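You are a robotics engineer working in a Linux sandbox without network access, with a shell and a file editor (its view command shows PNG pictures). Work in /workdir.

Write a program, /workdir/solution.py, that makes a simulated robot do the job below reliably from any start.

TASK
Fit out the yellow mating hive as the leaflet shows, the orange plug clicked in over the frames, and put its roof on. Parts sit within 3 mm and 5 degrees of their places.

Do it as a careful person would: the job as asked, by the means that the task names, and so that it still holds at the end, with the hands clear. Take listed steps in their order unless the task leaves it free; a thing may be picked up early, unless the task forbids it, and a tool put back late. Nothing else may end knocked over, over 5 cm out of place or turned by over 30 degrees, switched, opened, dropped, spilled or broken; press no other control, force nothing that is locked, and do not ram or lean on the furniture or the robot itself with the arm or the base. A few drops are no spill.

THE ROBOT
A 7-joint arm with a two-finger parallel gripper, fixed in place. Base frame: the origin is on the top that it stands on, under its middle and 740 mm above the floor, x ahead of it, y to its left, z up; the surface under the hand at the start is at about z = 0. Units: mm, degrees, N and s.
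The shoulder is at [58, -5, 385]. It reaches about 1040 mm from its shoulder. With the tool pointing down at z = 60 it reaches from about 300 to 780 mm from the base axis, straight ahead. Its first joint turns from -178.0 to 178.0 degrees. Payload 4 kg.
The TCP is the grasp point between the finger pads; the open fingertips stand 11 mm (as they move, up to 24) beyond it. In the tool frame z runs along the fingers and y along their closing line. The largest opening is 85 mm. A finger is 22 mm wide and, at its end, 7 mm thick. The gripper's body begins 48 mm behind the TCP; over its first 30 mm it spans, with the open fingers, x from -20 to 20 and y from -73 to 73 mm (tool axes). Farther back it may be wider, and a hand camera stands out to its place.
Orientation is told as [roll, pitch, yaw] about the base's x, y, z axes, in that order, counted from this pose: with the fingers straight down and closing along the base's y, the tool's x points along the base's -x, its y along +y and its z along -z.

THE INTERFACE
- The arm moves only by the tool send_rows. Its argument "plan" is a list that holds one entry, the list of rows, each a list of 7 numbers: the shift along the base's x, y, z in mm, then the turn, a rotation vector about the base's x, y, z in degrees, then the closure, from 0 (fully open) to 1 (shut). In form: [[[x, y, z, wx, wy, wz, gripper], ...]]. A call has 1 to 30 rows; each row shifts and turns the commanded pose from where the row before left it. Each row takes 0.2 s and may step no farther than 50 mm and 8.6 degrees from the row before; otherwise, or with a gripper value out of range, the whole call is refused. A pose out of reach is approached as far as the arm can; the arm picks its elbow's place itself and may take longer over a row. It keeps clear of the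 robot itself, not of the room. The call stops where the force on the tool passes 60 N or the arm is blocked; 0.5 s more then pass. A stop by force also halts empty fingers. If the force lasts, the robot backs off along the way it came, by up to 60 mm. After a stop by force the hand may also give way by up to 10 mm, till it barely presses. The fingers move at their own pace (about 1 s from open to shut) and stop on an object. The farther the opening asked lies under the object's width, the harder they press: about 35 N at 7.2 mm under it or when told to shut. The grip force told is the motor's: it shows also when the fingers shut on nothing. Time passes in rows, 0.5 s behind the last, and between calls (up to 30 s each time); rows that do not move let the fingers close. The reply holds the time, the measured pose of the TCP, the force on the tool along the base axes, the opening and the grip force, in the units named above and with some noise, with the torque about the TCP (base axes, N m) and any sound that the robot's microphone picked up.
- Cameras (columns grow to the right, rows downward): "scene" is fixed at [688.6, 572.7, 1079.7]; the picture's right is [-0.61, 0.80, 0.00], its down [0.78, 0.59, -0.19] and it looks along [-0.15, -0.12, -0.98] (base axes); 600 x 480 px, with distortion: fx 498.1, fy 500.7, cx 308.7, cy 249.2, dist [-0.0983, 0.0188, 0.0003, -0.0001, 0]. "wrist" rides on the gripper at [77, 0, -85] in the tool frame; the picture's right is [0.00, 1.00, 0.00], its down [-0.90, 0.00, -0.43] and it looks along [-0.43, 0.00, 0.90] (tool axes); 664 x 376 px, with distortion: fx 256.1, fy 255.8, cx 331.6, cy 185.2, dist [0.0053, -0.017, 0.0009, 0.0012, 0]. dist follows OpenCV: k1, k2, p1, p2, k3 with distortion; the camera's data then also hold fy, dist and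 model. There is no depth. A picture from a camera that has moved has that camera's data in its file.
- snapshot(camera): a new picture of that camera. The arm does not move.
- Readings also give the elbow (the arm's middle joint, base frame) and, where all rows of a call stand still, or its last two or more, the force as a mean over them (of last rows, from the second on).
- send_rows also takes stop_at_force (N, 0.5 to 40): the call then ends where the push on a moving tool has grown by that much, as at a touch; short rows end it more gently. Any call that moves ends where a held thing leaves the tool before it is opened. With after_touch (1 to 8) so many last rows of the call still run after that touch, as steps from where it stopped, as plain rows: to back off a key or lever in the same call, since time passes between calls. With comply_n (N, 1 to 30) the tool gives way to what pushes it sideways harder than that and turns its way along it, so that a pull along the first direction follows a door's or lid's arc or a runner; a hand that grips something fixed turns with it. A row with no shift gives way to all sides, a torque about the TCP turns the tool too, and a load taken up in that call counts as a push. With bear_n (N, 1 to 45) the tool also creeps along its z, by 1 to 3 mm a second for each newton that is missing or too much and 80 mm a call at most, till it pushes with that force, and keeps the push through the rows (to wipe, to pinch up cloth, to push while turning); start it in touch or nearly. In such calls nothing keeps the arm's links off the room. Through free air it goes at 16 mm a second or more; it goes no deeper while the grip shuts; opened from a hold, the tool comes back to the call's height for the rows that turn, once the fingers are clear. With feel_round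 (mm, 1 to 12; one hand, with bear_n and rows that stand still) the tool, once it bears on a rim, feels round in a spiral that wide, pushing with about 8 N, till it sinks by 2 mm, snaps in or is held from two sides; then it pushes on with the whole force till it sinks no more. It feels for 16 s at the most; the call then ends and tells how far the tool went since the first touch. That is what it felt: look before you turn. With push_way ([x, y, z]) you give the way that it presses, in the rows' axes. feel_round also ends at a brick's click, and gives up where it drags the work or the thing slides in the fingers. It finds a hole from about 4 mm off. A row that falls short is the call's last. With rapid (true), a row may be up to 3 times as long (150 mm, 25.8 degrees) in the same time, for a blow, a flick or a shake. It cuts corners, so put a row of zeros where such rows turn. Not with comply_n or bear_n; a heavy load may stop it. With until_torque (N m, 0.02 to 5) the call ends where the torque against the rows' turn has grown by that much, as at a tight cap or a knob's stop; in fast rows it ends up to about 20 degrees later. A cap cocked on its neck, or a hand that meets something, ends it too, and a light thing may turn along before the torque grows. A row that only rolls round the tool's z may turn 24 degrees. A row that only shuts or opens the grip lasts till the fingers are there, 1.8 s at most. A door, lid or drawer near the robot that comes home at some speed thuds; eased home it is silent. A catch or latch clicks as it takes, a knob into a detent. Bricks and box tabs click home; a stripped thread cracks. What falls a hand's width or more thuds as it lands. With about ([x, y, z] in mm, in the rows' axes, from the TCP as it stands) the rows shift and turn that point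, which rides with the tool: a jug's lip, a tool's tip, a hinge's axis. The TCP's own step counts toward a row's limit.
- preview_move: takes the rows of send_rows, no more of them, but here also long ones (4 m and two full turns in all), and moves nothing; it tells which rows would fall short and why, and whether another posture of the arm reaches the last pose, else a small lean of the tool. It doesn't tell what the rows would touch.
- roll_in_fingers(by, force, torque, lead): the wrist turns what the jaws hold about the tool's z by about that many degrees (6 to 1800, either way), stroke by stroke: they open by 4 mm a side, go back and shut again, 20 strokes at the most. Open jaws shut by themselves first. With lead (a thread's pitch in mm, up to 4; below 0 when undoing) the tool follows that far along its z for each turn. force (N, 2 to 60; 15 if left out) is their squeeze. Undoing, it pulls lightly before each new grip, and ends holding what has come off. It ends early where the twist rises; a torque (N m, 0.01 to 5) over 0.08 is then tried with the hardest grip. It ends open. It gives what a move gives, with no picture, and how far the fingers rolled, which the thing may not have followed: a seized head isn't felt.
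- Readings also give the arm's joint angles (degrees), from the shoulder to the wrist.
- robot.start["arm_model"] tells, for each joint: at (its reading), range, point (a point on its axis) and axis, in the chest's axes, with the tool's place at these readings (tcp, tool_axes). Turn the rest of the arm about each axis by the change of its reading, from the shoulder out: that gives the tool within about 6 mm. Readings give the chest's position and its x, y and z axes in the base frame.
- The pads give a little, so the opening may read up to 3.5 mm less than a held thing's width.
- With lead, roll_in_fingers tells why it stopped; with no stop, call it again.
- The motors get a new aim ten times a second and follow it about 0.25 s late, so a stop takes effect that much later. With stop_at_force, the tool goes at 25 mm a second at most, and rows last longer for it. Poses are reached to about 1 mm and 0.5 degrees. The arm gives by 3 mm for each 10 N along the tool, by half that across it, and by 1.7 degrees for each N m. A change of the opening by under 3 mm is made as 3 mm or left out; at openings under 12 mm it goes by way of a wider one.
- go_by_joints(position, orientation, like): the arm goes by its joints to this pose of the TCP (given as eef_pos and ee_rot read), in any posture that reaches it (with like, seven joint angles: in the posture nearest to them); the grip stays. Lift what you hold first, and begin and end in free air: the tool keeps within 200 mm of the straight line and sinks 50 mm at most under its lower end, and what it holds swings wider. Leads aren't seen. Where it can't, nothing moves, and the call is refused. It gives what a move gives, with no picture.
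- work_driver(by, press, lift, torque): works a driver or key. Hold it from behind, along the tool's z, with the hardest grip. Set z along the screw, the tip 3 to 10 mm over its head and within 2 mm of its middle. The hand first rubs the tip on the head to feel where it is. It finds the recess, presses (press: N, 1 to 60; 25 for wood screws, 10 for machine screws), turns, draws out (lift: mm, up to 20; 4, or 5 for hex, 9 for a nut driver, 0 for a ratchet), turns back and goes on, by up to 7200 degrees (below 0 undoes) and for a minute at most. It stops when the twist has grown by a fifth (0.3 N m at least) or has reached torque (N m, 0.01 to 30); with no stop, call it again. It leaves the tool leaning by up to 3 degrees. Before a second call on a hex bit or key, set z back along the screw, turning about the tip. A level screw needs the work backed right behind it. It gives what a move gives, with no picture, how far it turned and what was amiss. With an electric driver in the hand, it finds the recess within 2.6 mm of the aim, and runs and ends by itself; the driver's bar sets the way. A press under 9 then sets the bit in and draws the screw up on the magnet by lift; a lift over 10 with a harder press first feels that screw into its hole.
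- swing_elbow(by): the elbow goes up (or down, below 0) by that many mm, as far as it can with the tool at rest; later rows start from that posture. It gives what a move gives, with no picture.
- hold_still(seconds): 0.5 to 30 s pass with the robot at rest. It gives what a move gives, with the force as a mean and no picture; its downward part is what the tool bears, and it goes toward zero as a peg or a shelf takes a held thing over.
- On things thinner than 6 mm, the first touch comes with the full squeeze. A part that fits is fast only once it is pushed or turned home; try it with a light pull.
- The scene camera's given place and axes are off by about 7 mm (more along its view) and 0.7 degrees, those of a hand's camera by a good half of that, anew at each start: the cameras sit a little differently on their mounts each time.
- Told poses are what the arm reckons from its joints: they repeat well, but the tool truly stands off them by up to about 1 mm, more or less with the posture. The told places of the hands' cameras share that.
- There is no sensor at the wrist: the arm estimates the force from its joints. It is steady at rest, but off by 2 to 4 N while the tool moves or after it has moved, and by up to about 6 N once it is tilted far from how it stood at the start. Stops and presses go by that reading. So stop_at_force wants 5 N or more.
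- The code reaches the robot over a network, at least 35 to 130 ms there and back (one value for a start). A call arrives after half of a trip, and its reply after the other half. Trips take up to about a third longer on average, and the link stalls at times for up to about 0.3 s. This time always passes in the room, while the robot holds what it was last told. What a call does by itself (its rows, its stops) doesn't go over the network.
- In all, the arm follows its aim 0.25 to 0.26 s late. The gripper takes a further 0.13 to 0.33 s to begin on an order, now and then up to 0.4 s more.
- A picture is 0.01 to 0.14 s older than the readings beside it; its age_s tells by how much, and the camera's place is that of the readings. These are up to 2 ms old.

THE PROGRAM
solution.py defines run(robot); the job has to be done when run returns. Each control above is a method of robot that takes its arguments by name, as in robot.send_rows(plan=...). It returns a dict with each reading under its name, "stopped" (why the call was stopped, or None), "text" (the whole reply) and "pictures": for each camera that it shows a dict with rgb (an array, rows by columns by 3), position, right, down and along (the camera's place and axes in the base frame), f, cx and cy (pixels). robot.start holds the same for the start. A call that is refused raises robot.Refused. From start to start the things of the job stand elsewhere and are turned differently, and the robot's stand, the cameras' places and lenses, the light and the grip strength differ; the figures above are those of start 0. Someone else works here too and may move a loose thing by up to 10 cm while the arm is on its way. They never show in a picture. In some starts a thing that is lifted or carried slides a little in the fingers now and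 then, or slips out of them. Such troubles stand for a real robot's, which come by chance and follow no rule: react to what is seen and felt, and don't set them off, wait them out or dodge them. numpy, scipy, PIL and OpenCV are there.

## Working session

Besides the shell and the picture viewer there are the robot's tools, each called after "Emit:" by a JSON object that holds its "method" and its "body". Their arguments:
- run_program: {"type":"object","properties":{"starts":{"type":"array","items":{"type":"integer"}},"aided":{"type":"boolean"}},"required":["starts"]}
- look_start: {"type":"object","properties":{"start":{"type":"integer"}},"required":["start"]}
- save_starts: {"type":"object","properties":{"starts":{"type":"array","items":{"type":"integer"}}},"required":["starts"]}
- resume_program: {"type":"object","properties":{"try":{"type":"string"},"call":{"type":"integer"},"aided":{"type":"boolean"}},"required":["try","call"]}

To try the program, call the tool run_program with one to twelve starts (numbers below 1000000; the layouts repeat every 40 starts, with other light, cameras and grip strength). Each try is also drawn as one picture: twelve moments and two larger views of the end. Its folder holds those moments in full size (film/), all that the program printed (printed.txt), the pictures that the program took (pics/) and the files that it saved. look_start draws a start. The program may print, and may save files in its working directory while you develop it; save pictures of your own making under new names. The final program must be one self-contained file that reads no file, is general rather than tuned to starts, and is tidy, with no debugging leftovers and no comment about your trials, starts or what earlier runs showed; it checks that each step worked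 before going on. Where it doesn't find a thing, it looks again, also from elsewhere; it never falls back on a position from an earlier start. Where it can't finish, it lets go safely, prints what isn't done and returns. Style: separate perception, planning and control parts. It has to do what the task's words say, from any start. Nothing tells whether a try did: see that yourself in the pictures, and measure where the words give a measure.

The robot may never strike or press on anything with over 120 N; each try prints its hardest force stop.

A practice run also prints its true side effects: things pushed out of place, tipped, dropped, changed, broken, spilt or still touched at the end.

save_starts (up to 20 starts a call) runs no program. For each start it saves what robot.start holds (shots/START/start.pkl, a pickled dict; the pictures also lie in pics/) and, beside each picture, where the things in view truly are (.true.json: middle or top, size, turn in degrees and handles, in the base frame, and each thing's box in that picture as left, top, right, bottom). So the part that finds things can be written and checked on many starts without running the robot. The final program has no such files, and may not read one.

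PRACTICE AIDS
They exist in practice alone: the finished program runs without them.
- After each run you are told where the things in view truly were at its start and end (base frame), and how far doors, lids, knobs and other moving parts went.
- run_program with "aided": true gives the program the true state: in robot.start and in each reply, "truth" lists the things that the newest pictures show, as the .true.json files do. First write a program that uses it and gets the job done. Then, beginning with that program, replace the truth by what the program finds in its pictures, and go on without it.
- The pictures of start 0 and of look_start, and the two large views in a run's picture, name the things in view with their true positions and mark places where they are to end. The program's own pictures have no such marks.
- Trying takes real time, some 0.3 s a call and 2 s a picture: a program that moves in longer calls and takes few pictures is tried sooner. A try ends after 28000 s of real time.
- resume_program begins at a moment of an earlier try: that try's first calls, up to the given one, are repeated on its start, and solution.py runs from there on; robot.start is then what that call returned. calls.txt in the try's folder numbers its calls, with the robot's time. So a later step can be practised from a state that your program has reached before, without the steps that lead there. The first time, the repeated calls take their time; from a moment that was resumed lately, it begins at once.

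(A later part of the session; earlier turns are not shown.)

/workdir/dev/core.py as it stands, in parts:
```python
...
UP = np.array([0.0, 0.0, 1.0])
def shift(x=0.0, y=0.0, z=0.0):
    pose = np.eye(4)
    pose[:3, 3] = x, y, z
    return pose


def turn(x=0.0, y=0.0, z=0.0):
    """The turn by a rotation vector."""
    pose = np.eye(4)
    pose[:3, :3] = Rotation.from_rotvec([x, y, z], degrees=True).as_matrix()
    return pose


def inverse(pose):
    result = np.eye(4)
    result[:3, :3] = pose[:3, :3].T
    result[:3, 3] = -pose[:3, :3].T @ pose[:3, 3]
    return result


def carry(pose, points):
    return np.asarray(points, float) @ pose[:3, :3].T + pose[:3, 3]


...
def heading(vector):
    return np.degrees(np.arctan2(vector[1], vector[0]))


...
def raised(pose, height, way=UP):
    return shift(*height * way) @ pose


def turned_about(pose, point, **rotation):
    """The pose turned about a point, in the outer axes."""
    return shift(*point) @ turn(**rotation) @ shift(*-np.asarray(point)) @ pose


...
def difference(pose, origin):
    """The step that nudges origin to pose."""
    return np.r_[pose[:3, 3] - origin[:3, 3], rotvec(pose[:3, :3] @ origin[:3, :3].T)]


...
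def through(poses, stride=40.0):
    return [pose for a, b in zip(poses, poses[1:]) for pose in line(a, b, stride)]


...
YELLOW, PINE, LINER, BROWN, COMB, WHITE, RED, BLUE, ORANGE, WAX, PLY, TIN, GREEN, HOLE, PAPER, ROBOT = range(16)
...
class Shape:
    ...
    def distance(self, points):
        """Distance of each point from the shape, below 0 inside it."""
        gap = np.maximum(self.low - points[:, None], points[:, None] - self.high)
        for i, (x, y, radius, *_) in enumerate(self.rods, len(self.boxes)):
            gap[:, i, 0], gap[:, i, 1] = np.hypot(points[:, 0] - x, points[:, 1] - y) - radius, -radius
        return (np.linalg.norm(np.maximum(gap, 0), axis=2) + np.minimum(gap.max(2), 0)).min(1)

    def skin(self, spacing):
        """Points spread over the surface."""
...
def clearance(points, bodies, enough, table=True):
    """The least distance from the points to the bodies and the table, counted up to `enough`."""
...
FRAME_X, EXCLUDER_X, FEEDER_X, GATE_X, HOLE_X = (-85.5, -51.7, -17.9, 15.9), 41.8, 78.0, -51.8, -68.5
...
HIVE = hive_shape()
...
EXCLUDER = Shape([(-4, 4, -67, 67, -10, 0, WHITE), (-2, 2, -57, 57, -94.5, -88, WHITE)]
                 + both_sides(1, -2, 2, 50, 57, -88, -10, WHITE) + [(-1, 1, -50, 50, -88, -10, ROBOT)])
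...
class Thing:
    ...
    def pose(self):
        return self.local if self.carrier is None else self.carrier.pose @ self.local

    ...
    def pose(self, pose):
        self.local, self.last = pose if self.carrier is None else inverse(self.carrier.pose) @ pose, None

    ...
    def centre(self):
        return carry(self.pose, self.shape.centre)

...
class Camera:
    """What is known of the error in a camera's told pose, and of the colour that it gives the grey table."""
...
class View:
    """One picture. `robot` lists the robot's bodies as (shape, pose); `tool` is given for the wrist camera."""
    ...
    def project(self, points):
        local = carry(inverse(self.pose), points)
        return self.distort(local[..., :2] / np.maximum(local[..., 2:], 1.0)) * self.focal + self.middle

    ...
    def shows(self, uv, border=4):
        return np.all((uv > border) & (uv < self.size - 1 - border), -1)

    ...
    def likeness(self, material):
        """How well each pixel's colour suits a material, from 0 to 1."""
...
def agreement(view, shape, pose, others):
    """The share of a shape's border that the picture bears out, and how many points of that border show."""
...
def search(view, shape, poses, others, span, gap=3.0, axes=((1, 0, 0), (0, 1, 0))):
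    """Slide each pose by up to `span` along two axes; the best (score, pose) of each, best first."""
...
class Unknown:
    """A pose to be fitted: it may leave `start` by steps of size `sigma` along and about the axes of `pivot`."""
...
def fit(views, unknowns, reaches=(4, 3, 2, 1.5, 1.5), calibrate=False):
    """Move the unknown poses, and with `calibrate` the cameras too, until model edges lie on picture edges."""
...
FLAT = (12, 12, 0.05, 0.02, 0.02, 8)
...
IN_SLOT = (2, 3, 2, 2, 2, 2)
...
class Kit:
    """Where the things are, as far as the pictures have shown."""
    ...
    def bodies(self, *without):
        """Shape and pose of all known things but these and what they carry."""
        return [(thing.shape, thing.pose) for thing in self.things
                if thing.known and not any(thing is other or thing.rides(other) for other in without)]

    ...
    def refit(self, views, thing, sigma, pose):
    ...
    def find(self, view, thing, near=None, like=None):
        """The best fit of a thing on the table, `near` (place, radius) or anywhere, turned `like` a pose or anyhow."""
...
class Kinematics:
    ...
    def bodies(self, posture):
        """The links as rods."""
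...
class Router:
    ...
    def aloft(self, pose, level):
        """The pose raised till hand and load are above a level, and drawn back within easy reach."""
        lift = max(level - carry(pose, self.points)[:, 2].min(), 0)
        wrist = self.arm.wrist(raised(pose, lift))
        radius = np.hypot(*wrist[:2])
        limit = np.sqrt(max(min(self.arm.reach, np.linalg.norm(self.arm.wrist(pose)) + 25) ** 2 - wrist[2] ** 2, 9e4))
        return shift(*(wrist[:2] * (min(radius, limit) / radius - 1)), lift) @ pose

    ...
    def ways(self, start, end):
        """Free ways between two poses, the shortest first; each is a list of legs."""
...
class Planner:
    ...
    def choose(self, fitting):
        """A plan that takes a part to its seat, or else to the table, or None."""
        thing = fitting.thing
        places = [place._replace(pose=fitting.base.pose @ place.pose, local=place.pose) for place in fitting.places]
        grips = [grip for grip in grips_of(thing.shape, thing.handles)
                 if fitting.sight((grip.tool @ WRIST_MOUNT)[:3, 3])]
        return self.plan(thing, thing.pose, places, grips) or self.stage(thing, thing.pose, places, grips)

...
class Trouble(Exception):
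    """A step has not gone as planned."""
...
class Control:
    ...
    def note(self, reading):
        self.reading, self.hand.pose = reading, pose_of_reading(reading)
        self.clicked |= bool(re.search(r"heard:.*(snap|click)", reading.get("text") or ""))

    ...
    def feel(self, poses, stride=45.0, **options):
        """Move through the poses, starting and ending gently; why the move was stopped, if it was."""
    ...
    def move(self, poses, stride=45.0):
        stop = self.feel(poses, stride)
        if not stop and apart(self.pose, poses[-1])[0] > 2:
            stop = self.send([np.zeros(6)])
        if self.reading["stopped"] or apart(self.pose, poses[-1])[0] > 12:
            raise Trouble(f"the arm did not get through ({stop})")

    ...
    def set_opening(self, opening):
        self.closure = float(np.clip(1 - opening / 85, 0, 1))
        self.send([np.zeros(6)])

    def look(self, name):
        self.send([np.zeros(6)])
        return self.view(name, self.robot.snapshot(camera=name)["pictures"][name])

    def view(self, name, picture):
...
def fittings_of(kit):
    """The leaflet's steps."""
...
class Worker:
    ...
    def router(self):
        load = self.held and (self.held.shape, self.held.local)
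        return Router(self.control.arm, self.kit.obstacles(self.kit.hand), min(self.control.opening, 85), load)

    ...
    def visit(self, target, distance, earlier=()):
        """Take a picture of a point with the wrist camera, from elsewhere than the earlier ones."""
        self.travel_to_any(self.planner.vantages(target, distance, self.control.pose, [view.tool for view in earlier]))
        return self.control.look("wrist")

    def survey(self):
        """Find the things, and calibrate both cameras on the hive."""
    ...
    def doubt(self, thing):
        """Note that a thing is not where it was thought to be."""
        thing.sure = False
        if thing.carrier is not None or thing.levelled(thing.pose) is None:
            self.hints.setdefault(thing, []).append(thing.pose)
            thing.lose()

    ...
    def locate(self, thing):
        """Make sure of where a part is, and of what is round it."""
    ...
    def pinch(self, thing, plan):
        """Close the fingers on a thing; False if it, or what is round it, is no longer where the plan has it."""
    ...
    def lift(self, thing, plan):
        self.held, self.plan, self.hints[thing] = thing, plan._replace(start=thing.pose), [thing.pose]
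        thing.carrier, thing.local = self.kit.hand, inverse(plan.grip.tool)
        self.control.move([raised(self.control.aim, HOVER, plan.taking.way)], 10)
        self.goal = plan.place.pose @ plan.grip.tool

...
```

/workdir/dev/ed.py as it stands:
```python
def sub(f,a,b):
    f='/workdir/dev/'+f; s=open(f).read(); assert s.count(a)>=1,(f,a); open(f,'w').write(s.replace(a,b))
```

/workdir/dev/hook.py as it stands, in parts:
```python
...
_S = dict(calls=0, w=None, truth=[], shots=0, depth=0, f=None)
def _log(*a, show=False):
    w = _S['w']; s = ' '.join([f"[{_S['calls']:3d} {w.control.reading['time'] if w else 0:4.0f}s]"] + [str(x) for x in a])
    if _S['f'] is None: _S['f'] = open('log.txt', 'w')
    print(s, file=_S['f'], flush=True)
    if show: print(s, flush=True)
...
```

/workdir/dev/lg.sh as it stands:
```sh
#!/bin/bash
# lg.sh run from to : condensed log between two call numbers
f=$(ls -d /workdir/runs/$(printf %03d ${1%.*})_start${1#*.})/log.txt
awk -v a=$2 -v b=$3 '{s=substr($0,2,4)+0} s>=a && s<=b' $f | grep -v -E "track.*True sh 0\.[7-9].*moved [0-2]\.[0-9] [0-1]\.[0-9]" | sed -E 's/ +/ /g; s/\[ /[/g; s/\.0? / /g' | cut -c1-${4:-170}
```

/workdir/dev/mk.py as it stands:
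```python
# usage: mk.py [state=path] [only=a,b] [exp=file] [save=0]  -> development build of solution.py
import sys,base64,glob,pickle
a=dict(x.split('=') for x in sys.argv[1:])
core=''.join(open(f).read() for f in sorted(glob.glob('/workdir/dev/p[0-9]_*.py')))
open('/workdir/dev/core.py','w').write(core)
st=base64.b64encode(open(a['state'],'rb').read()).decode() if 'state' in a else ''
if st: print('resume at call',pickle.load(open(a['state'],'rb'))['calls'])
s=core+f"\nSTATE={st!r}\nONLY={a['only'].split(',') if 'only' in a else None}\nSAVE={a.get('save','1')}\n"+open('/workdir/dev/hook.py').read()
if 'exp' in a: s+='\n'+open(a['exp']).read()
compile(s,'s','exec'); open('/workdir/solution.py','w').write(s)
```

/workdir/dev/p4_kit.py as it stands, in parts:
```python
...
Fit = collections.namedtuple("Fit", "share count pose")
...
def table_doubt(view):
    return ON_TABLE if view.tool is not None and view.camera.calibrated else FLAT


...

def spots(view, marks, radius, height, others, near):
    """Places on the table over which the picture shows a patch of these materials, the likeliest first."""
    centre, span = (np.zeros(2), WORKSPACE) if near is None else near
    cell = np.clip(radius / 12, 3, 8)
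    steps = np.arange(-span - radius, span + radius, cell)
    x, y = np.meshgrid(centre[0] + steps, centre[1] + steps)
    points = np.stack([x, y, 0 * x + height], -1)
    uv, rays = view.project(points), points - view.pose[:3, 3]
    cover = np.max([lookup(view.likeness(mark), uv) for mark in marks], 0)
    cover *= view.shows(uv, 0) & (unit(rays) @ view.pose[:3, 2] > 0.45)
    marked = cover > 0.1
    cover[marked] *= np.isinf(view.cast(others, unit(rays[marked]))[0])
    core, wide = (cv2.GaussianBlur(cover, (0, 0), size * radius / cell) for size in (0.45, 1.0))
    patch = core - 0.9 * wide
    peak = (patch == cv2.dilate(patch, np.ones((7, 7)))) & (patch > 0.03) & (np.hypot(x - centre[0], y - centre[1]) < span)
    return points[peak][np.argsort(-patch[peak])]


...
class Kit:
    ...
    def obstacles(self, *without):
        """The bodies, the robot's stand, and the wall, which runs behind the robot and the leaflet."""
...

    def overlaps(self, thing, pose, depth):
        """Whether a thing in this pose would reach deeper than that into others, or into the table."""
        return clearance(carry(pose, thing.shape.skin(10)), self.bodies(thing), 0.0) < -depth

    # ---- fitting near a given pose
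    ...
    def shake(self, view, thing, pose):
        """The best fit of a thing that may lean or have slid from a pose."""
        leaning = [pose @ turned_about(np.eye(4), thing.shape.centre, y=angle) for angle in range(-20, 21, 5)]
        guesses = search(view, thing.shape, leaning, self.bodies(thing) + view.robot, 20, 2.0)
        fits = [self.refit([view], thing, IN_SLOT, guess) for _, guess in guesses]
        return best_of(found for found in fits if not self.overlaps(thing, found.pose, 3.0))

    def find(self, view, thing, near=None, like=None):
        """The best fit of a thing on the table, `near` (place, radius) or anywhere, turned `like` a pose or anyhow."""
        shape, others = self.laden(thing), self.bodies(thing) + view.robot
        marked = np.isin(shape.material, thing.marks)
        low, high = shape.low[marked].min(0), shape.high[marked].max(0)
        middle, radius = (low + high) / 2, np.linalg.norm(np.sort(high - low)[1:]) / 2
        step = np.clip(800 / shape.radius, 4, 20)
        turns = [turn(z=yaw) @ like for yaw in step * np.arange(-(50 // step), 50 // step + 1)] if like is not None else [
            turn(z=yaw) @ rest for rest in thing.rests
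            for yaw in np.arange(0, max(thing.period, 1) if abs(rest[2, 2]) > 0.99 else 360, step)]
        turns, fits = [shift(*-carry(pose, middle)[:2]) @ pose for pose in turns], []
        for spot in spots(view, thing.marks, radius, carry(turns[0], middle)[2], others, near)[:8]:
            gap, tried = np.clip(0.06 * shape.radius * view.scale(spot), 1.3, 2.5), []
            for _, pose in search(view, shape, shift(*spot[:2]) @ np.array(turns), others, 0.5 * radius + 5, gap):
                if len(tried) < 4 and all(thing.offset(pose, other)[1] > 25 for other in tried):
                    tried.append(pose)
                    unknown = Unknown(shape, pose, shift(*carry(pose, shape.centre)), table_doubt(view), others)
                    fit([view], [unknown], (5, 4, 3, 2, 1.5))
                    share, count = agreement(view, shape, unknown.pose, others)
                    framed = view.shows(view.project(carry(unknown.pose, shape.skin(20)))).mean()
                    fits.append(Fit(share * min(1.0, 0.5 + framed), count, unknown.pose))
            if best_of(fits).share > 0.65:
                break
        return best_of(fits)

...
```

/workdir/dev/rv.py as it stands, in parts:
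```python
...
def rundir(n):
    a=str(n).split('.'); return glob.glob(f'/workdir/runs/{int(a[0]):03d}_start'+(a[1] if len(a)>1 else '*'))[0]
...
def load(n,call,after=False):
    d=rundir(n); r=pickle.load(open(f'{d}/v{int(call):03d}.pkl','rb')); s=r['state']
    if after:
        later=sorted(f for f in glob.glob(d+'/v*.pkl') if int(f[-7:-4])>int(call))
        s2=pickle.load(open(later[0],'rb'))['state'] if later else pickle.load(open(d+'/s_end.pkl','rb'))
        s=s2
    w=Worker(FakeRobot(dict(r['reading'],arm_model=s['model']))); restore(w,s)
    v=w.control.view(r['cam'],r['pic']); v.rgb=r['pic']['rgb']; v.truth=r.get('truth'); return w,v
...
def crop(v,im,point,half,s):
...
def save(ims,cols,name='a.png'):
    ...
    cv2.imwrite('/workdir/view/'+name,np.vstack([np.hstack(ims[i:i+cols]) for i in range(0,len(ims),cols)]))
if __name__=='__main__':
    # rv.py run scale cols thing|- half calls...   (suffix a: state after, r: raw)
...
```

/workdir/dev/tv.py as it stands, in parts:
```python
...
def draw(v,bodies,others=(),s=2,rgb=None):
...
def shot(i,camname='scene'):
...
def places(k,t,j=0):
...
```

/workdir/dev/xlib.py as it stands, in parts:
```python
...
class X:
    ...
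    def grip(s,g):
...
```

```bash
cd /workdir/dev; cat > t23.py <<'E'
from rv import *
import PIL.Image
def startview(run):
    d=rundir(run); j=json.load(open(d+'/pics/000_scene.json')); j['rgb']=np.array(PIL.Image.open(d+'/pics/000_scene.png').convert('RGB'))
    v=View(j,Camera([8,8,12,.7,.7,.7]),[]); v.rgb=j['rgb']; return v
if __name__=='__main__':
    v,th=shot(17); k=Kit(); 
    import core; s0=core.search
    def s(*a,**kw):
        r=s0(*a,**kw); print([(round(float(x),2),carry(p,HIVE.centre)[:2].round().tolist(),round(heading(p[:2,0]))) for x,p in r[:6]]); return r
    core.search=s
    f=k.find(v,k.hive); print(f.share,f.count,heading(f.pose[:2,0]))
    g=k.refit([v],k.hive,FLAT,f.pose@turn(z=180)); print(g.share,g.count,heading(g.pose[:2,0]))
E
python t23.py; ./lg.sh 16.31 14 75; echo ...; ./lg.sh 16.31 345 390
```

```text
[(0.5, [740.0, -48.0], 169), (0.47, [732.0, -76.0], -11), (0.45, [752.0, -48.0], 164), (0.34, [748.0, -80.0], -16), (0.33, [768.0, -124.0], -101), (0.3, [748.0, -80.0], -6)]
[(0.15, [612.0, 132.0], -36), (0.14, [620.0, 136.0], -41), (0.13, [620.0, 148.0], 149), (0.13, [608.0, 144.0], 154), (0.12, [512.0, 104.0], -131), (0.12, [620.0, 140.0], -46)]
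[(0.06, [457.0, -679.0], 65), (0.06, [457.0, -548.0], -26), (0.06, [499.0, -548.0], 70), (0.06, [461.0, -548.0], -31), (0.06, [444.0, -552.0], 159), (0.05, [453.0, -557.0], -21)]
[(0.06, [844.0, -492.0], -121), (0.06, [848.0, -492.0], -116), (0.06, [836.0, -492.0], -126), (0.06, [832.0, -492.0], -131), (0.05, [824.0, -492.0], -141), (0.05, [716.0, -340.0], 5)]
0.5325720334975345 517 -12.492288117542616
0.48277997732893585 536.0 167.52980280750128
[15 28s] > inspect gate
[18 32s] find gate W sh 0.93 n 170 [550.8 -227.9 3.6] 
[18 32s] track rack W True sh 0.81 n 47 moved 3.3 0.8 
[18 32s] plan gate None 
[18 32s] stage gate None 
[18 32s] > shunt gate
[18 32s] shunt 18.6 [-37.8 4 0.2 0 0 0 ] at [0 -71.5 111.5] (23.3s)
[18 32s] > pinch hive
[31 74s] set_opening width 5.9 F [-5.5, -0.9, 0.6] 
[32 74s] ! send_rows {'stop_at_force': 30} stopped in row 7: the held thing left the tool [] F [-3.3, -0.6, 1.1] z 137.7
[32 76s] TROUBLE it slipped out of the fingers
[35 79s] track hive S True sh 0.77 n 357 moved 11.3 0.7 TRUE[0.1 -1.1 -0 ] 
[35 79s] > inspect hive
[38 82s] find hive W sh 0.79 n 551 [502.8 -393 57.1] 
[38 82s] plan gate None 
[38 82s] stage gate None 
[38 82s] > shunt gate
[38 82s] shunt 19 [-37.8 3.6 -0 0 0 0 ] at [0 -71.5 111.5] (39.7s)
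[38 82s] > pinch hive
[50 126s] set_opening width 5.9 F [-1.8, 0.2, 0.4] 
[57 134s] > inspect hive
[60 138s] find hive W sh 0.78 n 553 [503.9 -428.9 57.1] 
[60 138s] plan gate cost 14.8 w50 gc2.9 tw0 open 55.0/62 way [-1 0 1.] tilt 51->19 entry 80 
[60 138s] > pinch gate
[63 143s] swing [0.5 -0 0.5 0.1 -0.2 0 0.4]
[66 152s] track frame 1 W True sh 0.37 n 240 moved 1.1 2.1 local [-59 0.1 93.2 0.6 -0.5 0.7] TRUE[1 -0.2 0.1] 
[66 152s] track frame 2 W True sh 0.82 n 215 moved 2.8 2.9 local [-19.9 -3.3 93.4 0 -0.5 -3.1] TRUE[-2.6 0.6 -0.4] 
[74 163s] set_opening width 50 F [-2.8, -0.9, 0.8] 
[75 166s] > insert gate
...
[353 544s] set_opening width 14 F [-1.1, 0.1, 2.3] 
[354 546s] > insert crown board
[356 548s] ! send_rows {} stopped in row 21: the held thing left the tool [] F [-3.7, -0.6, -2.1] z 171.2
[356 553s] TROUBLE it slipped out of the fingers
[356 553s] > doubt crown board
[359 554s] > hunt crown board
[365 562s] recover crown board False (2.5s)
[368 568s] recover crown board False (3.4s)
[370 573s] find crown board S sh 0.32 n 59 [386.8 -282 12 ] 
[373 576s] find crown board W sh 0.00 n 0 NONE 
[376 581s] find crown board W sh 0.00 n 0 NONE 
[379 585s] find crown board W sh 0.93 n 97 [438 -371.7 12 ] 
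[379 585s] > inspect crown board
[383 596s] find crown board W sh 0.00 n 0 NONE 
[383 596s] TROUBLE there is no free way
[386 601s] track crown board S False sh 0.05 n 36 moved 0 0 TRUE[43 -32.3 114 ] 
[386 601s] find crown board S sh 0.27 n 89 [465.3 -280.6 12 ] 
[386 601s] > inspect crown board
[386 601s] TROUBLE there is no free way
[389 606s] track crown board S False sh 0.04 n 36 moved 0 0 TRUE[43 -32.3 114 ] 
[389 606s] find crown board S sh 0.27 n 89 [465.3 -280.6 12 ] 
[389 606s] > inspect crown board
[389 606s] TROUBLE there is no free way
```

```bash
cd /workdir/dev; ./lg.sh 16.38 16 40; echo ...; ./lg.sh 16.38 150 290
```

```text
[16 34s] find gate W sh 0.94 n 212 [0.6 286.1 3.6] 
[16 34s] plan gate None 
[16 34s] stage gate None (3.9s)
[16 34s] > shunt gate
[16 34s] shunt 16.5 [20.3 -32.1 -0 0 0 0 ] at [0 -71.5 111.5] (102.2s)
[16 34s] > pinch hive
[28 80s] set_opening width 6 F [0.7, 0.1, -0.1] 
[35 88s] > inspect hive
[38 91s] find hive W sh 0.82 n 548 [483.1 482 57.4] 
[38 91s] plan gate None 
[38 91s] stage gate cost 15.1 w50 gc1.6 tw0 open 68/62 way [0 0 1.] tilt 16->16 entry 30 (6.6s)
[38 91s] > pinch gate
...
[153 254s] find rack W sh 0.75 n 1385 [157.2 534 14.7] (2.9s)
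[153 254s] track excluder W True sh 0.45 n 133 moved 13.9 17 local [98 0.1 102.1 -0.3 -17 0 ] TRUE[13.6 -2.2 -1.5] 
[153 254s] plan excluder cost 3.6 w8 gc1.5 tw0 open 26/20 way [0.3 -0.1 1 ] tilt 17->0 entry 114 (1.8s)
[153 254s] > pinch excluder
[158 266s] track frame 3 W True sh 0.84 n 259 moved 2.4 2.2 local [19 -0.5 94.3 1 3.9 -0.1] TRUE[-3.2 1.9 0.7] 
[166 276s] set_opening width 8.8 F [1.5, -2.6, -1.4] 
[167 278s] > insert excluder
[172 285s] gauge excluder True sh 0.66 n 89 dpart [-0.5 -0.1 0.6 -1.4 -0 0.2] in hive [43 -0.4 223 -0.3 2.1 -179.5] TRUE[1.5 -9.8 1.2] 
[176 288s] ! send_rows {'stop_at_force': 8} stopped in row 8: touch [] F [-0.9, -0.8, 0.5] z 215.1
[179 292s] gauge excluder True sh 0.63 n 87 dpart [0.4 -0.3 -0.4 -0.1 -0 0 ] in hive [41.4 0.7 207.2 -0 -0.2 -180 ] TRUE[2 -10 1.1] 
[183 295s] ! send_rows {'stop_at_force': 8} stopped in row 6: touch [] F [-0.6, -0.6, 1.1] z 215.1
[186 298s] gauge excluder True sh 0.65 n 85 dpart [-0.5 0 0.7 0.3 0.1 -0 ] in hive [42.6 0.5 207.4 -0.5 0.5 180 ] TRUE[1.7 -8.5 0.7] 
[190 301s] ! send_rows {'stop_at_force': 8} stopped in row 5: touch [] F [1.5, -0.4, -0.1] z 215.1
[193 305s] gauge excluder True sh 0.70 n 102 dpart [0.6 -0.1 -0.2 -1 0.3 0.1] in hive [40.9 -0.1 207.2 0.5 1.4 -180 ] TRUE[1.6 -10 1 ] 
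[197 308s] ! send_rows {'stop_at_force': 8} stopped in row 5: touch [] F [-1.3, -0.2, 2.4] z 215.2
[200 311s] gauge excluder True sh 0.68 n 111 dpart [-0.6 -0.3 0.6 -1.1 0.3 -0.1] in hive [42.9 0 207.6 0.8 2.1 -180 ] TRUE[0.2 -8.4 0.4] 
[203 314s] TROUBLE the excluder does not go in
[204 316s] > lay_down 
[208 322s] gauge excluder True sh 0.82 n 91 dpart [0.5 0.2 -0.2 1.7 -0 0.1] in hive [-143.8 -371.7 131 -15.2 -13.6 -111.3] TRUE[8.2 -2 -2 ] 
[212 325s] ! send_rows {'stop_at_force': 8} stopped in row 5: touch [] F [0.5, -1.7, 0.5] z 143.4
[214 330s] > doubt excluder
[217 332s] > hunt excluder
[224 340s] recover excluder False (6.1s)
[227 349s] recover excluder False (10.1s)
[229 360s] find excluder S sh 0.52 n 89 [-190 599.3 3.1] (3.3s)
[229 360s] > inspect excluder
[233 367s] find excluder W sh 0.42 n 199 [-191.3 600.1 3.1] 
[237 375s] find excluder W sh 0.40 n 195 [-190 598 3.1] 
[241 382s] find excluder W sh 0.83 n 84 [174.5 716.4 62.2] 
[241 382s] > inspect excluder
[245 396s] find excluder W sh 0.11 n 172 [182 780.3 62.1] 
[249 409s] find excluder W sh 0.37 n 286 [57.8 794.5 62.1] (1.6s)
[254 426s] find excluder W sh 0.30 n 14 [643 410 3.1] (2.2s)
[258 441s] feel off [-0.4 -1.3 2.2 0.3 -0.2 0 ] slack 156 
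[261 443s] find excluder W sh 0.68 n 95 [262.9 910.7 3.1] 
[261 443s] > inspect excluder
[265 451s] find excluder W sh 0.49 n 51 [322 772.7 3.1] 
[270 458s] find excluder W sh 0.19 n 65 [178.4 775.9 3.1] 
[271 461s] feel off [-0.8 -1.2 2.1 -0.3 0.2 0 ] slack 176 
[278 468s] find excluder W sh 0.51 n 59 [469.3 942.5 3.1] (3.1s)
[278 468s] > inspect excluder
[284 479s] find excluder W sh 0.68 n 79 [434.2 811 3.1] 
[284 479s] track excluder W True sh 0.68 n 79 moved 0 0 TRUE[-307.2 -273.1 63.9] 
[284 479s] plan excluder None 
[284 479s] stage excluder None 
[284 479s] > shunt excluder
[284 479s] shunt None (88.0s)
[285 513s] feel off [-0.7 -1 2.7 -0.3 0.1 -0.1] slack 29 
[285 513s] END cpu 268 shots 51
```

```bash
cd /workdir/dev; cat > t24.py <<'E'
from rv import *
ims=[]
v,th=shot(17); k=Kit(); f=k.find(v,k.hive); g=k.refit([v],k.hive,FLAT,f.pose@turn(z=180)); print(g.share)
ims.append(crop(v,draw(v,[(HIVE,g.pose)],s=4),g.pose[:3,3]+50*UP,80,4))
L=np.dstack([v.likeness(m) for m in (LINER,YELLOW,PINE)]); ims.append(crop(v,cv2.resize((L*255).astype(np.uint8),None,fx=4,fy=4),g.pose[:3,3]+50*UP,80,4))
w,v=load('16.38',153); k=w.kit; k.rack.pose=k.find(v,k.rack,(k.rack.centre[:2],130)).pose; g=k.refit([v],k.excluder,IN_SLOT,k.excluder.pose); print(g.share,g.count)
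ims.append(crop(v,draw(v,[(EXCLUDER,g.pose)],k.bodies(k.excluder),s=4),k.excluder.centre,80,4))
w,v=load('16.38',172,True); k=w.kit
ims.append(crop(v,draw(v,[(EXCLUDER,k.excluder.pose)],k.bodies(k.excluder),s=2),k.excluder.centre+30*UP,160,2))
save(ims,2)
E
python t24.py
```

```text
0.48277997732893585
0.593128748580779 161.0
```

View /workdir/view/a.png

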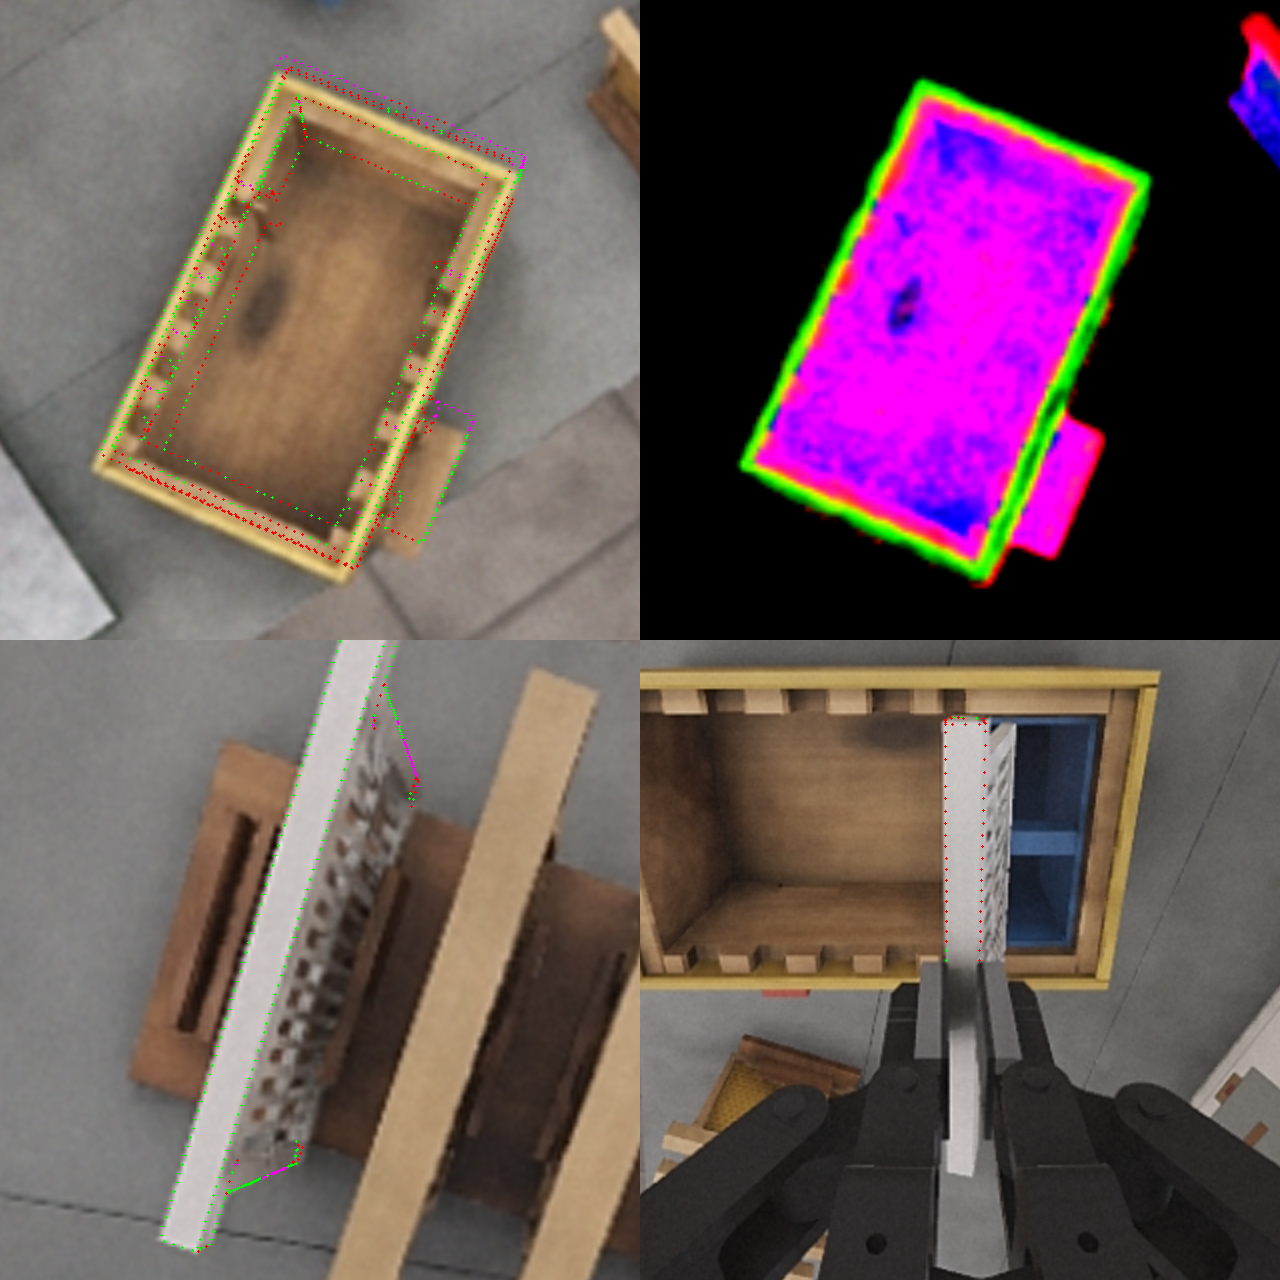

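```bash
cd /workdir/dev; cat > e5.py <<'E'
def experiment(w):
    c, k = w.control, w.kit
    w.survey(); rng = np.random.default_rng(int(abs(k.hive.centre[0]) // 10)); F = fittings_of(k); cases = []
    other = [F[i] for i in rng.permutation([0, 1, 7, 8])[:2]]
    for f in [F[2]] + [F[6], F[4]] + other:
        t = f.thing
        try:
            w.locate(t)
            plan = w.planner.choose(f)
            if plan is None or not w.pinch(t, plan): continue
            w.lift(t, plan); before = _S['calls']
            end = raised(f.base.pose @ f.seat if t is not k.plug else k.hive.pose @ shift(HOLE_X, 0, 113), f.places[0].entry)
            end = raised(plan.place.pose, plan.place.entry) @ plan.grip.tool if plan.place.local is not None and t is not k.plug else shift(*(end[:3, 3] - t.pose[:3, 3])) @ c.pose
            legs = next(w.router().ways(c.pose, end), None)
            if legs is None: raise Trouble('no way')
            path = through([c.pose] + sum(legs, []), 30); n = max(int(len(path) * rng.uniform(.3, 1.05)), 4); path = (path + path[-1:] * 4)[:n]
            if n > 5: c.move(path[:n - 4])
            rows = [list(map(float, difference(b, a))) + [g] for a, b, g in zip([c.aim] + path[-4:], path[-4:], (1., 1., 0., 0.))]
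            c.closure = 0.; c.note(c.robot.send_rows(plan=[rows])); c.aim = c.pose; c.set_opening(85)
        except Trouble as e:
            _log('trouble', e, show=True)
            if w.held is None: continue
            c.set_opening(85)
        w.held = None; w.doubt(t); c.feel([w.router().aloft(c.pose, 200)]); calls = []; views = []
        c.look('scene'); calls.append(_S['calls'])
        for _ in range(4):
            try: views.append(w.visit(np.r_[carry(t.last, t.shape.centre)[:2], 60], 290, views)); calls.append(_S['calls'])
            except Trouble as e: _log('trouble', e, show=True)
        c.look('scene'); calls.append(_S['calls'])
        cases.append((k.things.index(t), calls, t.last)); t.last = None
        _pickle.dump(cases, open('cases.pkl', 'wb')); _log(t.name, calls, show=True)
E
python - <<'E'
from ed import sub
sub('p4_kit.py','''                    unknown = Unknown(shape, pose, shift(*carry(pose, shape.centre)), table_doubt(view), others)
                    fit([view], [unknown], (5, 4, 3, 2, 1.5))
                    share, count = agreement(view, shape, unknown.pose, others)
                    framed = view.shows(view.project(carry(unknown.pose, shape.skin(20)))).mean()
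                    fits.append(Fit(share * min(1.0, 0.5 + framed), count, unknown.pose))
''','''                    fits.append(settle_on_table(view, shape, pose, others))
                    for _, pose in search(view, shape, [fits[-1].pose] * (0.3 < fits[-1].share < 0.8), others, 18, 1.3):
                        fits.append(settle_on_table(view, shape, pose, others))
''')
sub('p4_kit.py','''def spots(view''','''def settle_on_table(view, shape, pose, others):
    unknown = Unknown(shape, pose, shift(*carry(pose, shape.centre)), table_doubt(view), others)
    fit([view], [unknown], (5, 4, 3, 2, 1.5))
    share, count = agreement(view, shape, unknown.pose, others)
    framed = view.shows(view.project(carry(unknown.pose, shape.skin(20)))).mean()
    return Fit(share * min(1.0, 0.5 + framed), count, unknown.pose)


def spots(view''')
sub('p4_kit.py','''leaning = [pose @ turned_about(np.eye(4), thing.shape.centre, y=angle) for angle in range(-20, 21, 5)]''','''leaning = [pose @ turned_about(np.eye(4), thing.shape.centre, y=angle) for angle in range(-20, 21, 5)]''')
sub('p4_kit.py','''    def overlaps(self, thing, pose, depth):
        """Whether a thing in this pose would reach deeper than that into others, or into the table."""
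        return clearance(carry(pose, thing.shape.skin(10)), self.bodies(thing), 0.0) < -depth
''','''    def plausible(self, thing, pose):
        """Whether a thing can rest in this pose: borne under its middle, and not deep inside anything."""
        points = carry(pose, thing.shape.skin(5))
        gaps = np.min([points[:, 2]] + [shape.distance(carry(inverse(other), points))
                                        for shape, other in self.obstacles(thing)], 0)
        contacts = points[gaps < 3.5, :2].astype(np.float32)
        middle = carry(pose, thing.shape.centre)[:2].tolist()
        return gaps.min() > -3 and len(contacts) > 0 and cv2.pointPolygonTest(cv2.convexHull(contacts), middle, True) > -9
''')
sub('p4_kit.py','not self.overlaps(thing, found.pose, 3.0)','self.plausible(thing, found.pose)')
E
python mk.py exp=e5.py; python t23.py | tail -2
```

```text
[(0.5, [740.0, -48.0], 169), (0.47, [732.0, -76.0], -11), (0.45, [752.0, -48.0], 164), (0.34, [748.0, -80.0], -16), (0.33, [768.0, -124.0], -101), (0.3, [748.0, -80.0], -6)]Traceback (most recent call last):
  File "/workdir/dev/t23.py", line 12, in <module>
    f=k.find(v,k.hive); print(f.share,f.count,heading(f.pose[:2,0]))
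  File "/workdir/dev/core.py", line 898, in find
    for _, pose in search(view, shape, [fits[-1].pose] * (0.3 < fits[-1].share < 0.8), others, 18, 1.3):
                                       ~~~~~~~~~~~~~~~~^~~~~~~~~~~~~~~~~~~~~~~~~~~~~~
TypeError: can't multiply sequence by non-int of type 'numpy.bool'
```

Emit:
{"method": "run_program", "body": {"starts": [7,8,9,10,11], "aided": true}}

```text
start 7: the program ran to its end; ended at 0 s after 0 calls; force stops 0; side effects: none; picture: runs/017_start7/film.png
truly, at the start (base frame, mm): yellow mating hive middle [626.0, -67.0, 57.0], turned -133.0 degrees; little comb frame middle [580.0, 122.0, 51.0], turned 135.0 degrees; little comb frame middle [552.0, 150.0, 51.0], turned 135.0 degrees; little comb frame middle [524.0, 178.0, 51.0], turned 135.0 degrees; little comb frame middle [495.0, 207.0, 51.0], turned 135.0 degrees; white queen excluder middle [469.0, 234.0, 55.0], turned 135.0 degrees; red entrance gate middle [336.0, 377.0, 3.0], turned -141.0 degrees; blue bee feeder middle [347.0, 163.0, 45.0], turned 37.0 degrees; plywood crown board middle [764.0, -375.0, 12.0], turned -33.0 degrees; tin hive roof middle [890.0, -213.0, 31.0], turned 138.0 degrees; orange cell plug middle [259.0, 114.0, 14.0], turned 87.0 degrees; hive leaflet middle [299.0, -216.0, 133.0], turned 145.0 degrees
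truly, at the end (base frame, mm): yellow mating hive middle [626.0, -67.0, 57.0], turned -133.0 degrees; little comb frame middle [580.0, 122.0, 51.0], turned 135.0 degrees; little comb frame middle [552.0, 150.0, 51.0], turned 135.0 degrees; little comb frame middle [524.0, 178.0, 51.0], turned 135.0 degrees; little comb frame middle [495.0, 207.0, 51.0], turned 135.0 degrees; white queen excluder middle [469.0, 234.0, 55.0], turned 135.0 degrees; red entrance gate middle [336.0, 377.0, 3.0], turned -141.0 degrees; blue bee feeder middle [347.0, 163.0, 45.0], turned 37.0 degrees; plywood crown board middle [764.0, -375.0, 12.0], turned -33.0 degrees; tin hive roof middle [890.0, -213.0, 31.0], turned 138.0 degrees; orange cell plug middle [259.0, 114.0, 14.0], turned 87.0 degrees; hive leaflet middle [299.0, -216.0, 133.0], turned 145.0 degrees
[  0    0s] Traceback (most recent call last):
  File "solution.py", line 2068, in run
    if 'experiment' in globals(): experiment(Worker(r))
                                  ~~~~~~~~~~^^^^^^^^^^^
  File "solution.py", line 2076, in experiment
    w.survey(); rng = np.random.default_rng(int(abs(k.hive.centre[0]) // 10)); F = fittings_of(k); cases = []
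    ~~~~~~~~^^
  File "solution.py", line 1609, in survey
    kit.update(scene)
    ~~~~~~~~~~^^^^^^^
  File "solution.py", line 918, in update
    self.spot(view, thing)
    ~~~~~~~~~^^^^^^^^^^^^^
  File "solution.py", line 908, in spot
    found = self.find(view, thing, near)
  File "solution.py", line 2001, in g
    try: r = f(self, *a, **k)
             ~^^^^^^^^^^^^^^^
  File "solution.py", line 898, in find
    for _, pose in search(view, shape, [fits[-1].pose] * (0.3 < fits[-1].share < 0.8), others, 18, 1.3):
                                       ~~~~~~~~~~~~~~~~^~~~~~~~~~~~~~~~~~~~~~~~~~~~~~
TypeError: can't multiply sequence by non-int of type 'numpy.bool'

[  0    0s] END cpu 3 shots 0

start 8: the program ran to its end; ended at 0 s after 0 calls; force stops 0; side effects: none; picture: runs/017_start8/film.png
truly, at the start (base frame, mm): yellow mating hive middle [558.0, 419.0, 57.0], turned -7.0 degrees; little comb frame middle [345.0, 491.0, 51.0], turned 177.0 degrees; little comb frame middle [305.0, 493.0, 51.0], turned 177.0 degrees; little comb frame middle [265.0, 496.0, 51.0], turned 177.0 degrees; little comb frame middle [225.0, 498.0, 51.0], turned 177.0 degrees; white queen excluder middle [187.0, 500.0, 55.0], turned 177.0 degrees; red entrance gate middle [132.0, 252.0, 3.0], turned 70.0 degrees; blue bee feeder middle [299.0, 351.0, 45.0], turned 82.0 degrees; plywood crown board middle [907.0, 199.0, 12.0], turned -97.0 degrees; tin hive roof middle [843.0, 484.0, 31.0], turned 177.0 degrees; orange cell plug middle [421.0, 254.0, 14.0], turned 127.0 degrees; hive leaflet middle [468.0, 36.0, 133.0], turned -163.0 degrees; wooden plug rest middle [280.0, 245.0, 12.0], turned 180.0 degrees; slotted frame holder middle [249.0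, 497.0, 15.0], turned 177.0 degrees
truly, at the end (base frame, mm): yellow mating hive middle [558.0, 419.0, 57.0], turned -7.0 degrees; little comb frame middle [345.0, 491.0, 51.0], turned 177.0 degrees; little comb frame middle [305.0, 493.0, 51.0], turned 177.0 degrees; little comb frame middle [265.0, 496.0, 51.0], turned 177.0 degrees; little comb frame middle [225.0, 498.0, 51.0], turned 177.0 degrees; white queen excluder middle [187.0, 500.0, 55.0], turned 177.0 degrees; red entrance gate middle [132.0, 252.0, 3.0], turned 70.0 degrees; blue bee feeder middle [299.0, 351.0, 45.0], turned 82.0 degrees; plywood crown board middle [907.0, 199.0, 12.0], turned -97.0 degrees; tin hive roof middle [843.0, 484.0, 31.0], turned 177.0 degrees; orange cell plug middle [421.0, 254.0, 14.0], turned 127.0 degrees; hive leaflet middle [468.0, 36.0, 133.0], turned -163.0 degrees; wooden plug rest middle [280.0, 245.0, 12.0], turned 180.0 degrees; slotted frame holder middle [249.0, 497.0, 15.0], turned 177.0 degrees
[  0    0s] Traceback (most recent call last):
  File "solution.py", line 2068, in run
    if 'experiment' in globals(): experiment(Worker(r))
                                  ~~~~~~~~~~^^^^^^^^^^^
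  File "solution.py", line 2076, in experiment
    w.survey(); rng = np.random.default_rng(int(abs(k.hive.centre[0]) // 10)); F = fittings_of(k); cases = []
    ~~~~~~~~^^
  File "solution.py", line 1609, in survey
    kit.update(scene)
    ~~~~~~~~~~^^^^^^^
  File "solution.py", line 918, in update
    self.spot(view, thing)
    ~~~~~~~~~^^^^^^^^^^^^^
  File "solution.py", line 908, in spot
    found = self.find(view, thing, near)
  File "solution.py", line 2001, in g
    try: r = f(self, *a, **k)
             ~^^^^^^^^^^^^^^^
  File "solution.py", line 898, in find
    for _, pose in search(view, shape, [fits[-1].pose] * (0.3 < fits[-1].share < 0.8), others, 18, 1.3):
                                       ~~~~~~~~~~~~~~~~^~~~~~~~~~~~~~~~~~~~~~~~~~~~~~
TypeError: can't multiply sequence by non-int of type 'numpy.bool'

[  0    0s] END cpu 3 shots 0

start 9: the program ran to its end; ended at 0 s after 0 calls; force stops 0; side effects: none; picture: runs/017_start9/film.png
truly, at the start (base frame, mm): yellow mating hive middle [480.0, 353.0, 57.0], turned 0.0 degrees; little comb frame middle [309.0, 540.0, 51.0], turned 178.0 degrees; little comb frame middle [269.0, 541.0, 51.0], turned 178.0 degrees; little comb frame middle [229.0, 543.0, 51.0], turned 178.0 degrees; little comb frame middle [189.0, 544.0, 51.0], turned 178.0 degrees; white queen excluder middle [151.0, 545.0, 55.0], turned 178.0 degrees; red entrance gate middle [-8.0, 488.0, 3.0], turned 19.0 degrees; blue bee feeder middle [496.0, 562.0, 45.0], turned 124.0 degrees; plywood crown board middle [821.0, 240.0, 12.0], turned -90.0 degrees; tin hive roof middle [762.0, 508.0, 31.0], turned 179.0 degrees; orange cell plug middle [204.0, 383.0, 14.0], turned -123.0 degrees; hive leaflet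 middle [456.0, 67.0, 133.0], turned 173.0 degrees; wooden plug rest middle [230.0, 295.0, 12.0], turned 180.0 degrees
truly, at the end (base frame, mm): yellow mating hive middle [480.0, 353.0, 57.0], turned 0.0 degrees; little comb frame middle [309.0, 540.0, 51.0], turned 178.0 degrees; little comb frame middle [269.0, 541.0, 51.0], turned 178.0 degrees; little comb frame middle [229.0, 543.0, 51.0], turned 178.0 degrees; little comb frame middle [189.0, 544.0, 51.0], turned 178.0 degrees; white queen excluder middle [151.0, 545.0, 55.0], turned 178.0 degrees; red entrance gate middle [-8.0, 488.0, 3.0], turned 19.0 degrees; blue bee feeder middle [496.0, 562.0, 45.0], turned 124.0 degrees; plywood crown board middle [821.0, 240.0, 12.0], turned -90.0 degrees; tin hive roof middle [762.0, 508.0, 31.0], turned 179.0 degrees; orange cell plug middle [204.0, 383.0, 14.0], turned -123.0 degrees; hive leaflet middle [456.0, 67.0, 133.0], turned 173.0 degrees; wooden plug rest middle [230.0, 295.0, 12.0], turned 180.0 degrees
[  0    0s] Traceback (most recent call last):
  File "solution.py", line 2068, in run
    if 'experiment' in globals(): experiment(Worker(r))
                                  ~~~~~~~~~~^^^^^^^^^^^
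  File "solution.py", line 2076, in experiment
    w.survey(); rng = np.random.default_rng(int(abs(k.hive.centre[0]) // 10)); F = fittings_of(k); cases = []
    ~~~~~~~~^^
  File "solution.py", line 1609, in survey
    kit.update(scene)
    ~~~~~~~~~~^^^^^^^
  File "solution.py", line 918, in update
    self.spot(view, thing)
    ~~~~~~~~~^^^^^^^^^^^^^
  File "solution.py", line 908, in spot
    found = self.find(view, thing, near)
  File "solution.py", line 2001, in g
    try: r = f(self, *a, **k)
             ~^^^^^^^^^^^^^^^
  File "solution.py", line 898, in find
    for _, pose in search(view, shape, [fits[-1].pose] * (0.3 < fits[-1].share < 0.8), others, 18, 1.3):
                                       ~~~~~~~~~~~~~~~~^~~~~~~~~~~~~~~~~~~~~~~~~~~~~~
TypeError: can't multiply sequence by non-int of type 'numpy.bool'

[  0    0s] END cpu 4 shots 0

start 10: the program ran to its end; ended at 0 s after 0 calls; force stops 0; side effects: none; picture: runs/017_start10/film.png
truly, at the start (base frame, mm): yellow mating hive middle [424.0, -436.0, 57.0], turned -86.0 degrees; little comb frame middle [551.0, -264.0, 51.0], turned 85.0 degrees; little comb frame middle [555.0, -224.0, 51.0], turned 85.0 degrees; little comb frame middle [559.0, -184.0, 51.0], turned 85.0 degrees; little comb frame middle [563.0, -144.0, 51.0], turned 85.0 degrees; white queen excluder middle [566.0, -107.0, 55.0], turned 85.0 degrees; red entrance gate middle [448.0, 5.0, 3.0], turned -153.0 degrees; blue bee feeder middle [394.0, -182.0, 45.0], turned 157.0 degrees; plywood crown board middle [256.0, -746.0, 12.0], turned -18.0 degrees; tin hive roof middle [541.0, -762.0, 31.0], turned 87.0 degrees; orange cell plug middle [256.0, -376.0, 14.0], turned 177.0 degrees; hive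 leaflet middle [87.0, -413.0, 133.0], turned 86.0 degrees
truly, at the end (base frame, mm): yellow mating hive middle [424.0, -436.0, 57.0], turned -86.0 degrees; little comb frame middle [551.0, -264.0, 51.0], turned 85.0 degrees; little comb frame middle [555.0, -224.0, 51.0], turned 85.0 degrees; little comb frame middle [559.0, -184.0, 51.0], turned 85.0 degrees; little comb frame middle [563.0, -144.0, 51.0], turned 85.0 degrees; white queen excluder middle [566.0, -107.0, 55.0], turned 85.0 degrees; red entrance gate middle [448.0, 5.0, 3.0], turned -153.0 degrees; blue bee feeder middle [394.0, -182.0, 45.0], turned 157.0 degrees; plywood crown board middle [256.0, -746.0, 12.0], turned -18.0 degrees; tin hive roof middle [541.0, -762.0, 31.0], turned 87.0 degrees; orange cell plug middle [256.0, -376.0, 14.0], turned 177.0 degrees; hive leaflet middle [87.0, -413.0, 133.0], turned 86.0 degrees
[  0    0s] Traceback (most recent call last):
  File "solution.py", line 2068, in run
    if 'experiment' in globals(): experiment(Worker(r))
                                  ~~~~~~~~~~^^^^^^^^^^^
  File "solution.py", line 2076, in experiment
    w.survey(); rng = np.random.default_rng(int(abs(k.hive.centre[0]) // 10)); F = fittings_of(k); cases = []
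    ~~~~~~~~^^
  File "solution.py", line 1609, in survey
    kit.update(scene)
    ~~~~~~~~~~^^^^^^^
  File "solution.py", line 918, in update
    self.spot(view, thing)
    ~~~~~~~~~^^^^^^^^^^^^^
  File "solution.py", line 908, in spot
    found = self.find(view, thing, near)
  File "solution.py", line 2001, in g
    try: r = f(self, *a, **k)
             ~^^^^^^^^^^^^^^^
  File "solution.py", line 898, in find
    for _, pose in search(view, shape, [fits[-1].pose] * (0.3 < fits[-1].share < 0.8), others, 18, 1.3):
                                       ~~~~~~~~~~~~~~~~^~~~~~~~~~~~~~~~~~~~~~~~~~~~~~
TypeError: can't multiply sequence by non-int of type 'numpy.bool'

[  0    0s] END cpu 3 shots 0

start 11: the program ran to its end; ended at 0 s after 0 calls; force stops 0; side effects: none; picture: runs/017_start11/film.png
truly, at the start (base frame, mm): yellow mating hive middle [494.0, 437.0, 57.0], turned 9.0 degrees; little comb frame middle [259.0, 439.0, 51.0], turned 163.0 degrees; little comb frame middle [221.0, 451.0, 51.0], turned 163.0 degrees; little comb frame middle [182.0, 462.0, 51.0], turned 163.0 degrees; little comb frame middle [144.0, 473.0, 51.0], turned 163.0 degrees; white queen excluder middle [108.0, 484.0, 55.0], turned 163.0 degrees; red entrance gate middle [120.0, 572.0, 3.0], turned -91.0 degrees; blue bee feeder middle [300.0, 275.0, 45.0], turned -178.0 degrees; plywood crown board middle [790.0, 237.0, 12.0], turned -2.0 degrees; tin hive roof middle [807.0, 447.0, 31.0], turned -176.0 degrees; orange cell plug middle [417.0, 265.0, 14.0], turned -74.0 degrees; hive leaflet middle [409.0, 59.0, 133.0], turned -171.0 degrees; wooden plug rest middle [230.0, 245.0, 12.0], turned 180.0 degrees; slotted frame holder middle [167.0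, 467.0, 15.0], turned 163.0 degrees
truly, at the end (base frame, mm): yellow mating hive middle [494.0, 437.0, 57.0], turned 9.0 degrees; little comb frame middle [259.0, 439.0, 51.0], turned 163.0 degrees; little comb frame middle [221.0, 451.0, 51.0], turned 163.0 degrees; little comb frame middle [182.0, 462.0, 51.0], turned 163.0 degrees; little comb frame middle [144.0, 473.0, 51.0], turned 163.0 degrees; white queen excluder middle [108.0, 484.0, 55.0], turned 163.0 degrees; red entrance gate middle [120.0, 572.0, 3.0], turned -91.0 degrees; blue bee feeder middle [300.0, 275.0, 45.0], turned -178.0 degrees; plywood crown board middle [790.0, 237.0, 12.0], turned -2.0 degrees; tin hive roof middle [807.0, 447.0, 31.0], turned -176.0 degrees; orange cell plug middle [417.0, 265.0, 14.0], turned -74.0 degrees; hive leaflet middle [409.0, 59.0, 133.0], turned -171.0 degrees; wooden plug rest middle [230.0, 245.0, 12.0], turned 180.0 degrees; slotted frame holder middle [167.0, 467.0, 15.0], turned 163.0 degrees
[  0    0s] Traceback (most recent call last):
  File "solution.py", line 2068, in run
    if 'experiment' in globals(): experiment(Worker(r))
                                  ~~~~~~~~~~^^^^^^^^^^^
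  File "solution.py", line 2076, in experiment
    w.survey(); rng = np.random.default_rng(int(abs(k.hive.centre[0]) // 10)); F = fittings_of(k); cases = []
    ~~~~~~~~^^
  File "solution.py", line 1609, in survey
    kit.update(scene)
    ~~~~~~~~~~^^^^^^^
  File "solution.py", line 918, in update
    self.spot(view, thing)
    ~~~~~~~~~^^^^^^^^^^^^^
  File "solution.py", line 908, in spot
    found = self.find(view, thing, near)
  File "solution.py", line 2001, in g
    try: r = f(self, *a, **k)
             ~^^^^^^^^^^^^^^^
  File "solution.py", line 898, in find
    for _, pose in search(view, shape, [fits[-1].pose] * (0.3 < fits[-1].share < 0.8), others, 18, 1.3):
                                       ~~~~~~~~~~~~~~~~^~~~~~~~~~~~~~~~~~~~~~~~~~~~~~
TypeError: can't multiply sequence by non-int of type 'numpy.bool'

[  0    0s] END cpu 3 shots 0
```

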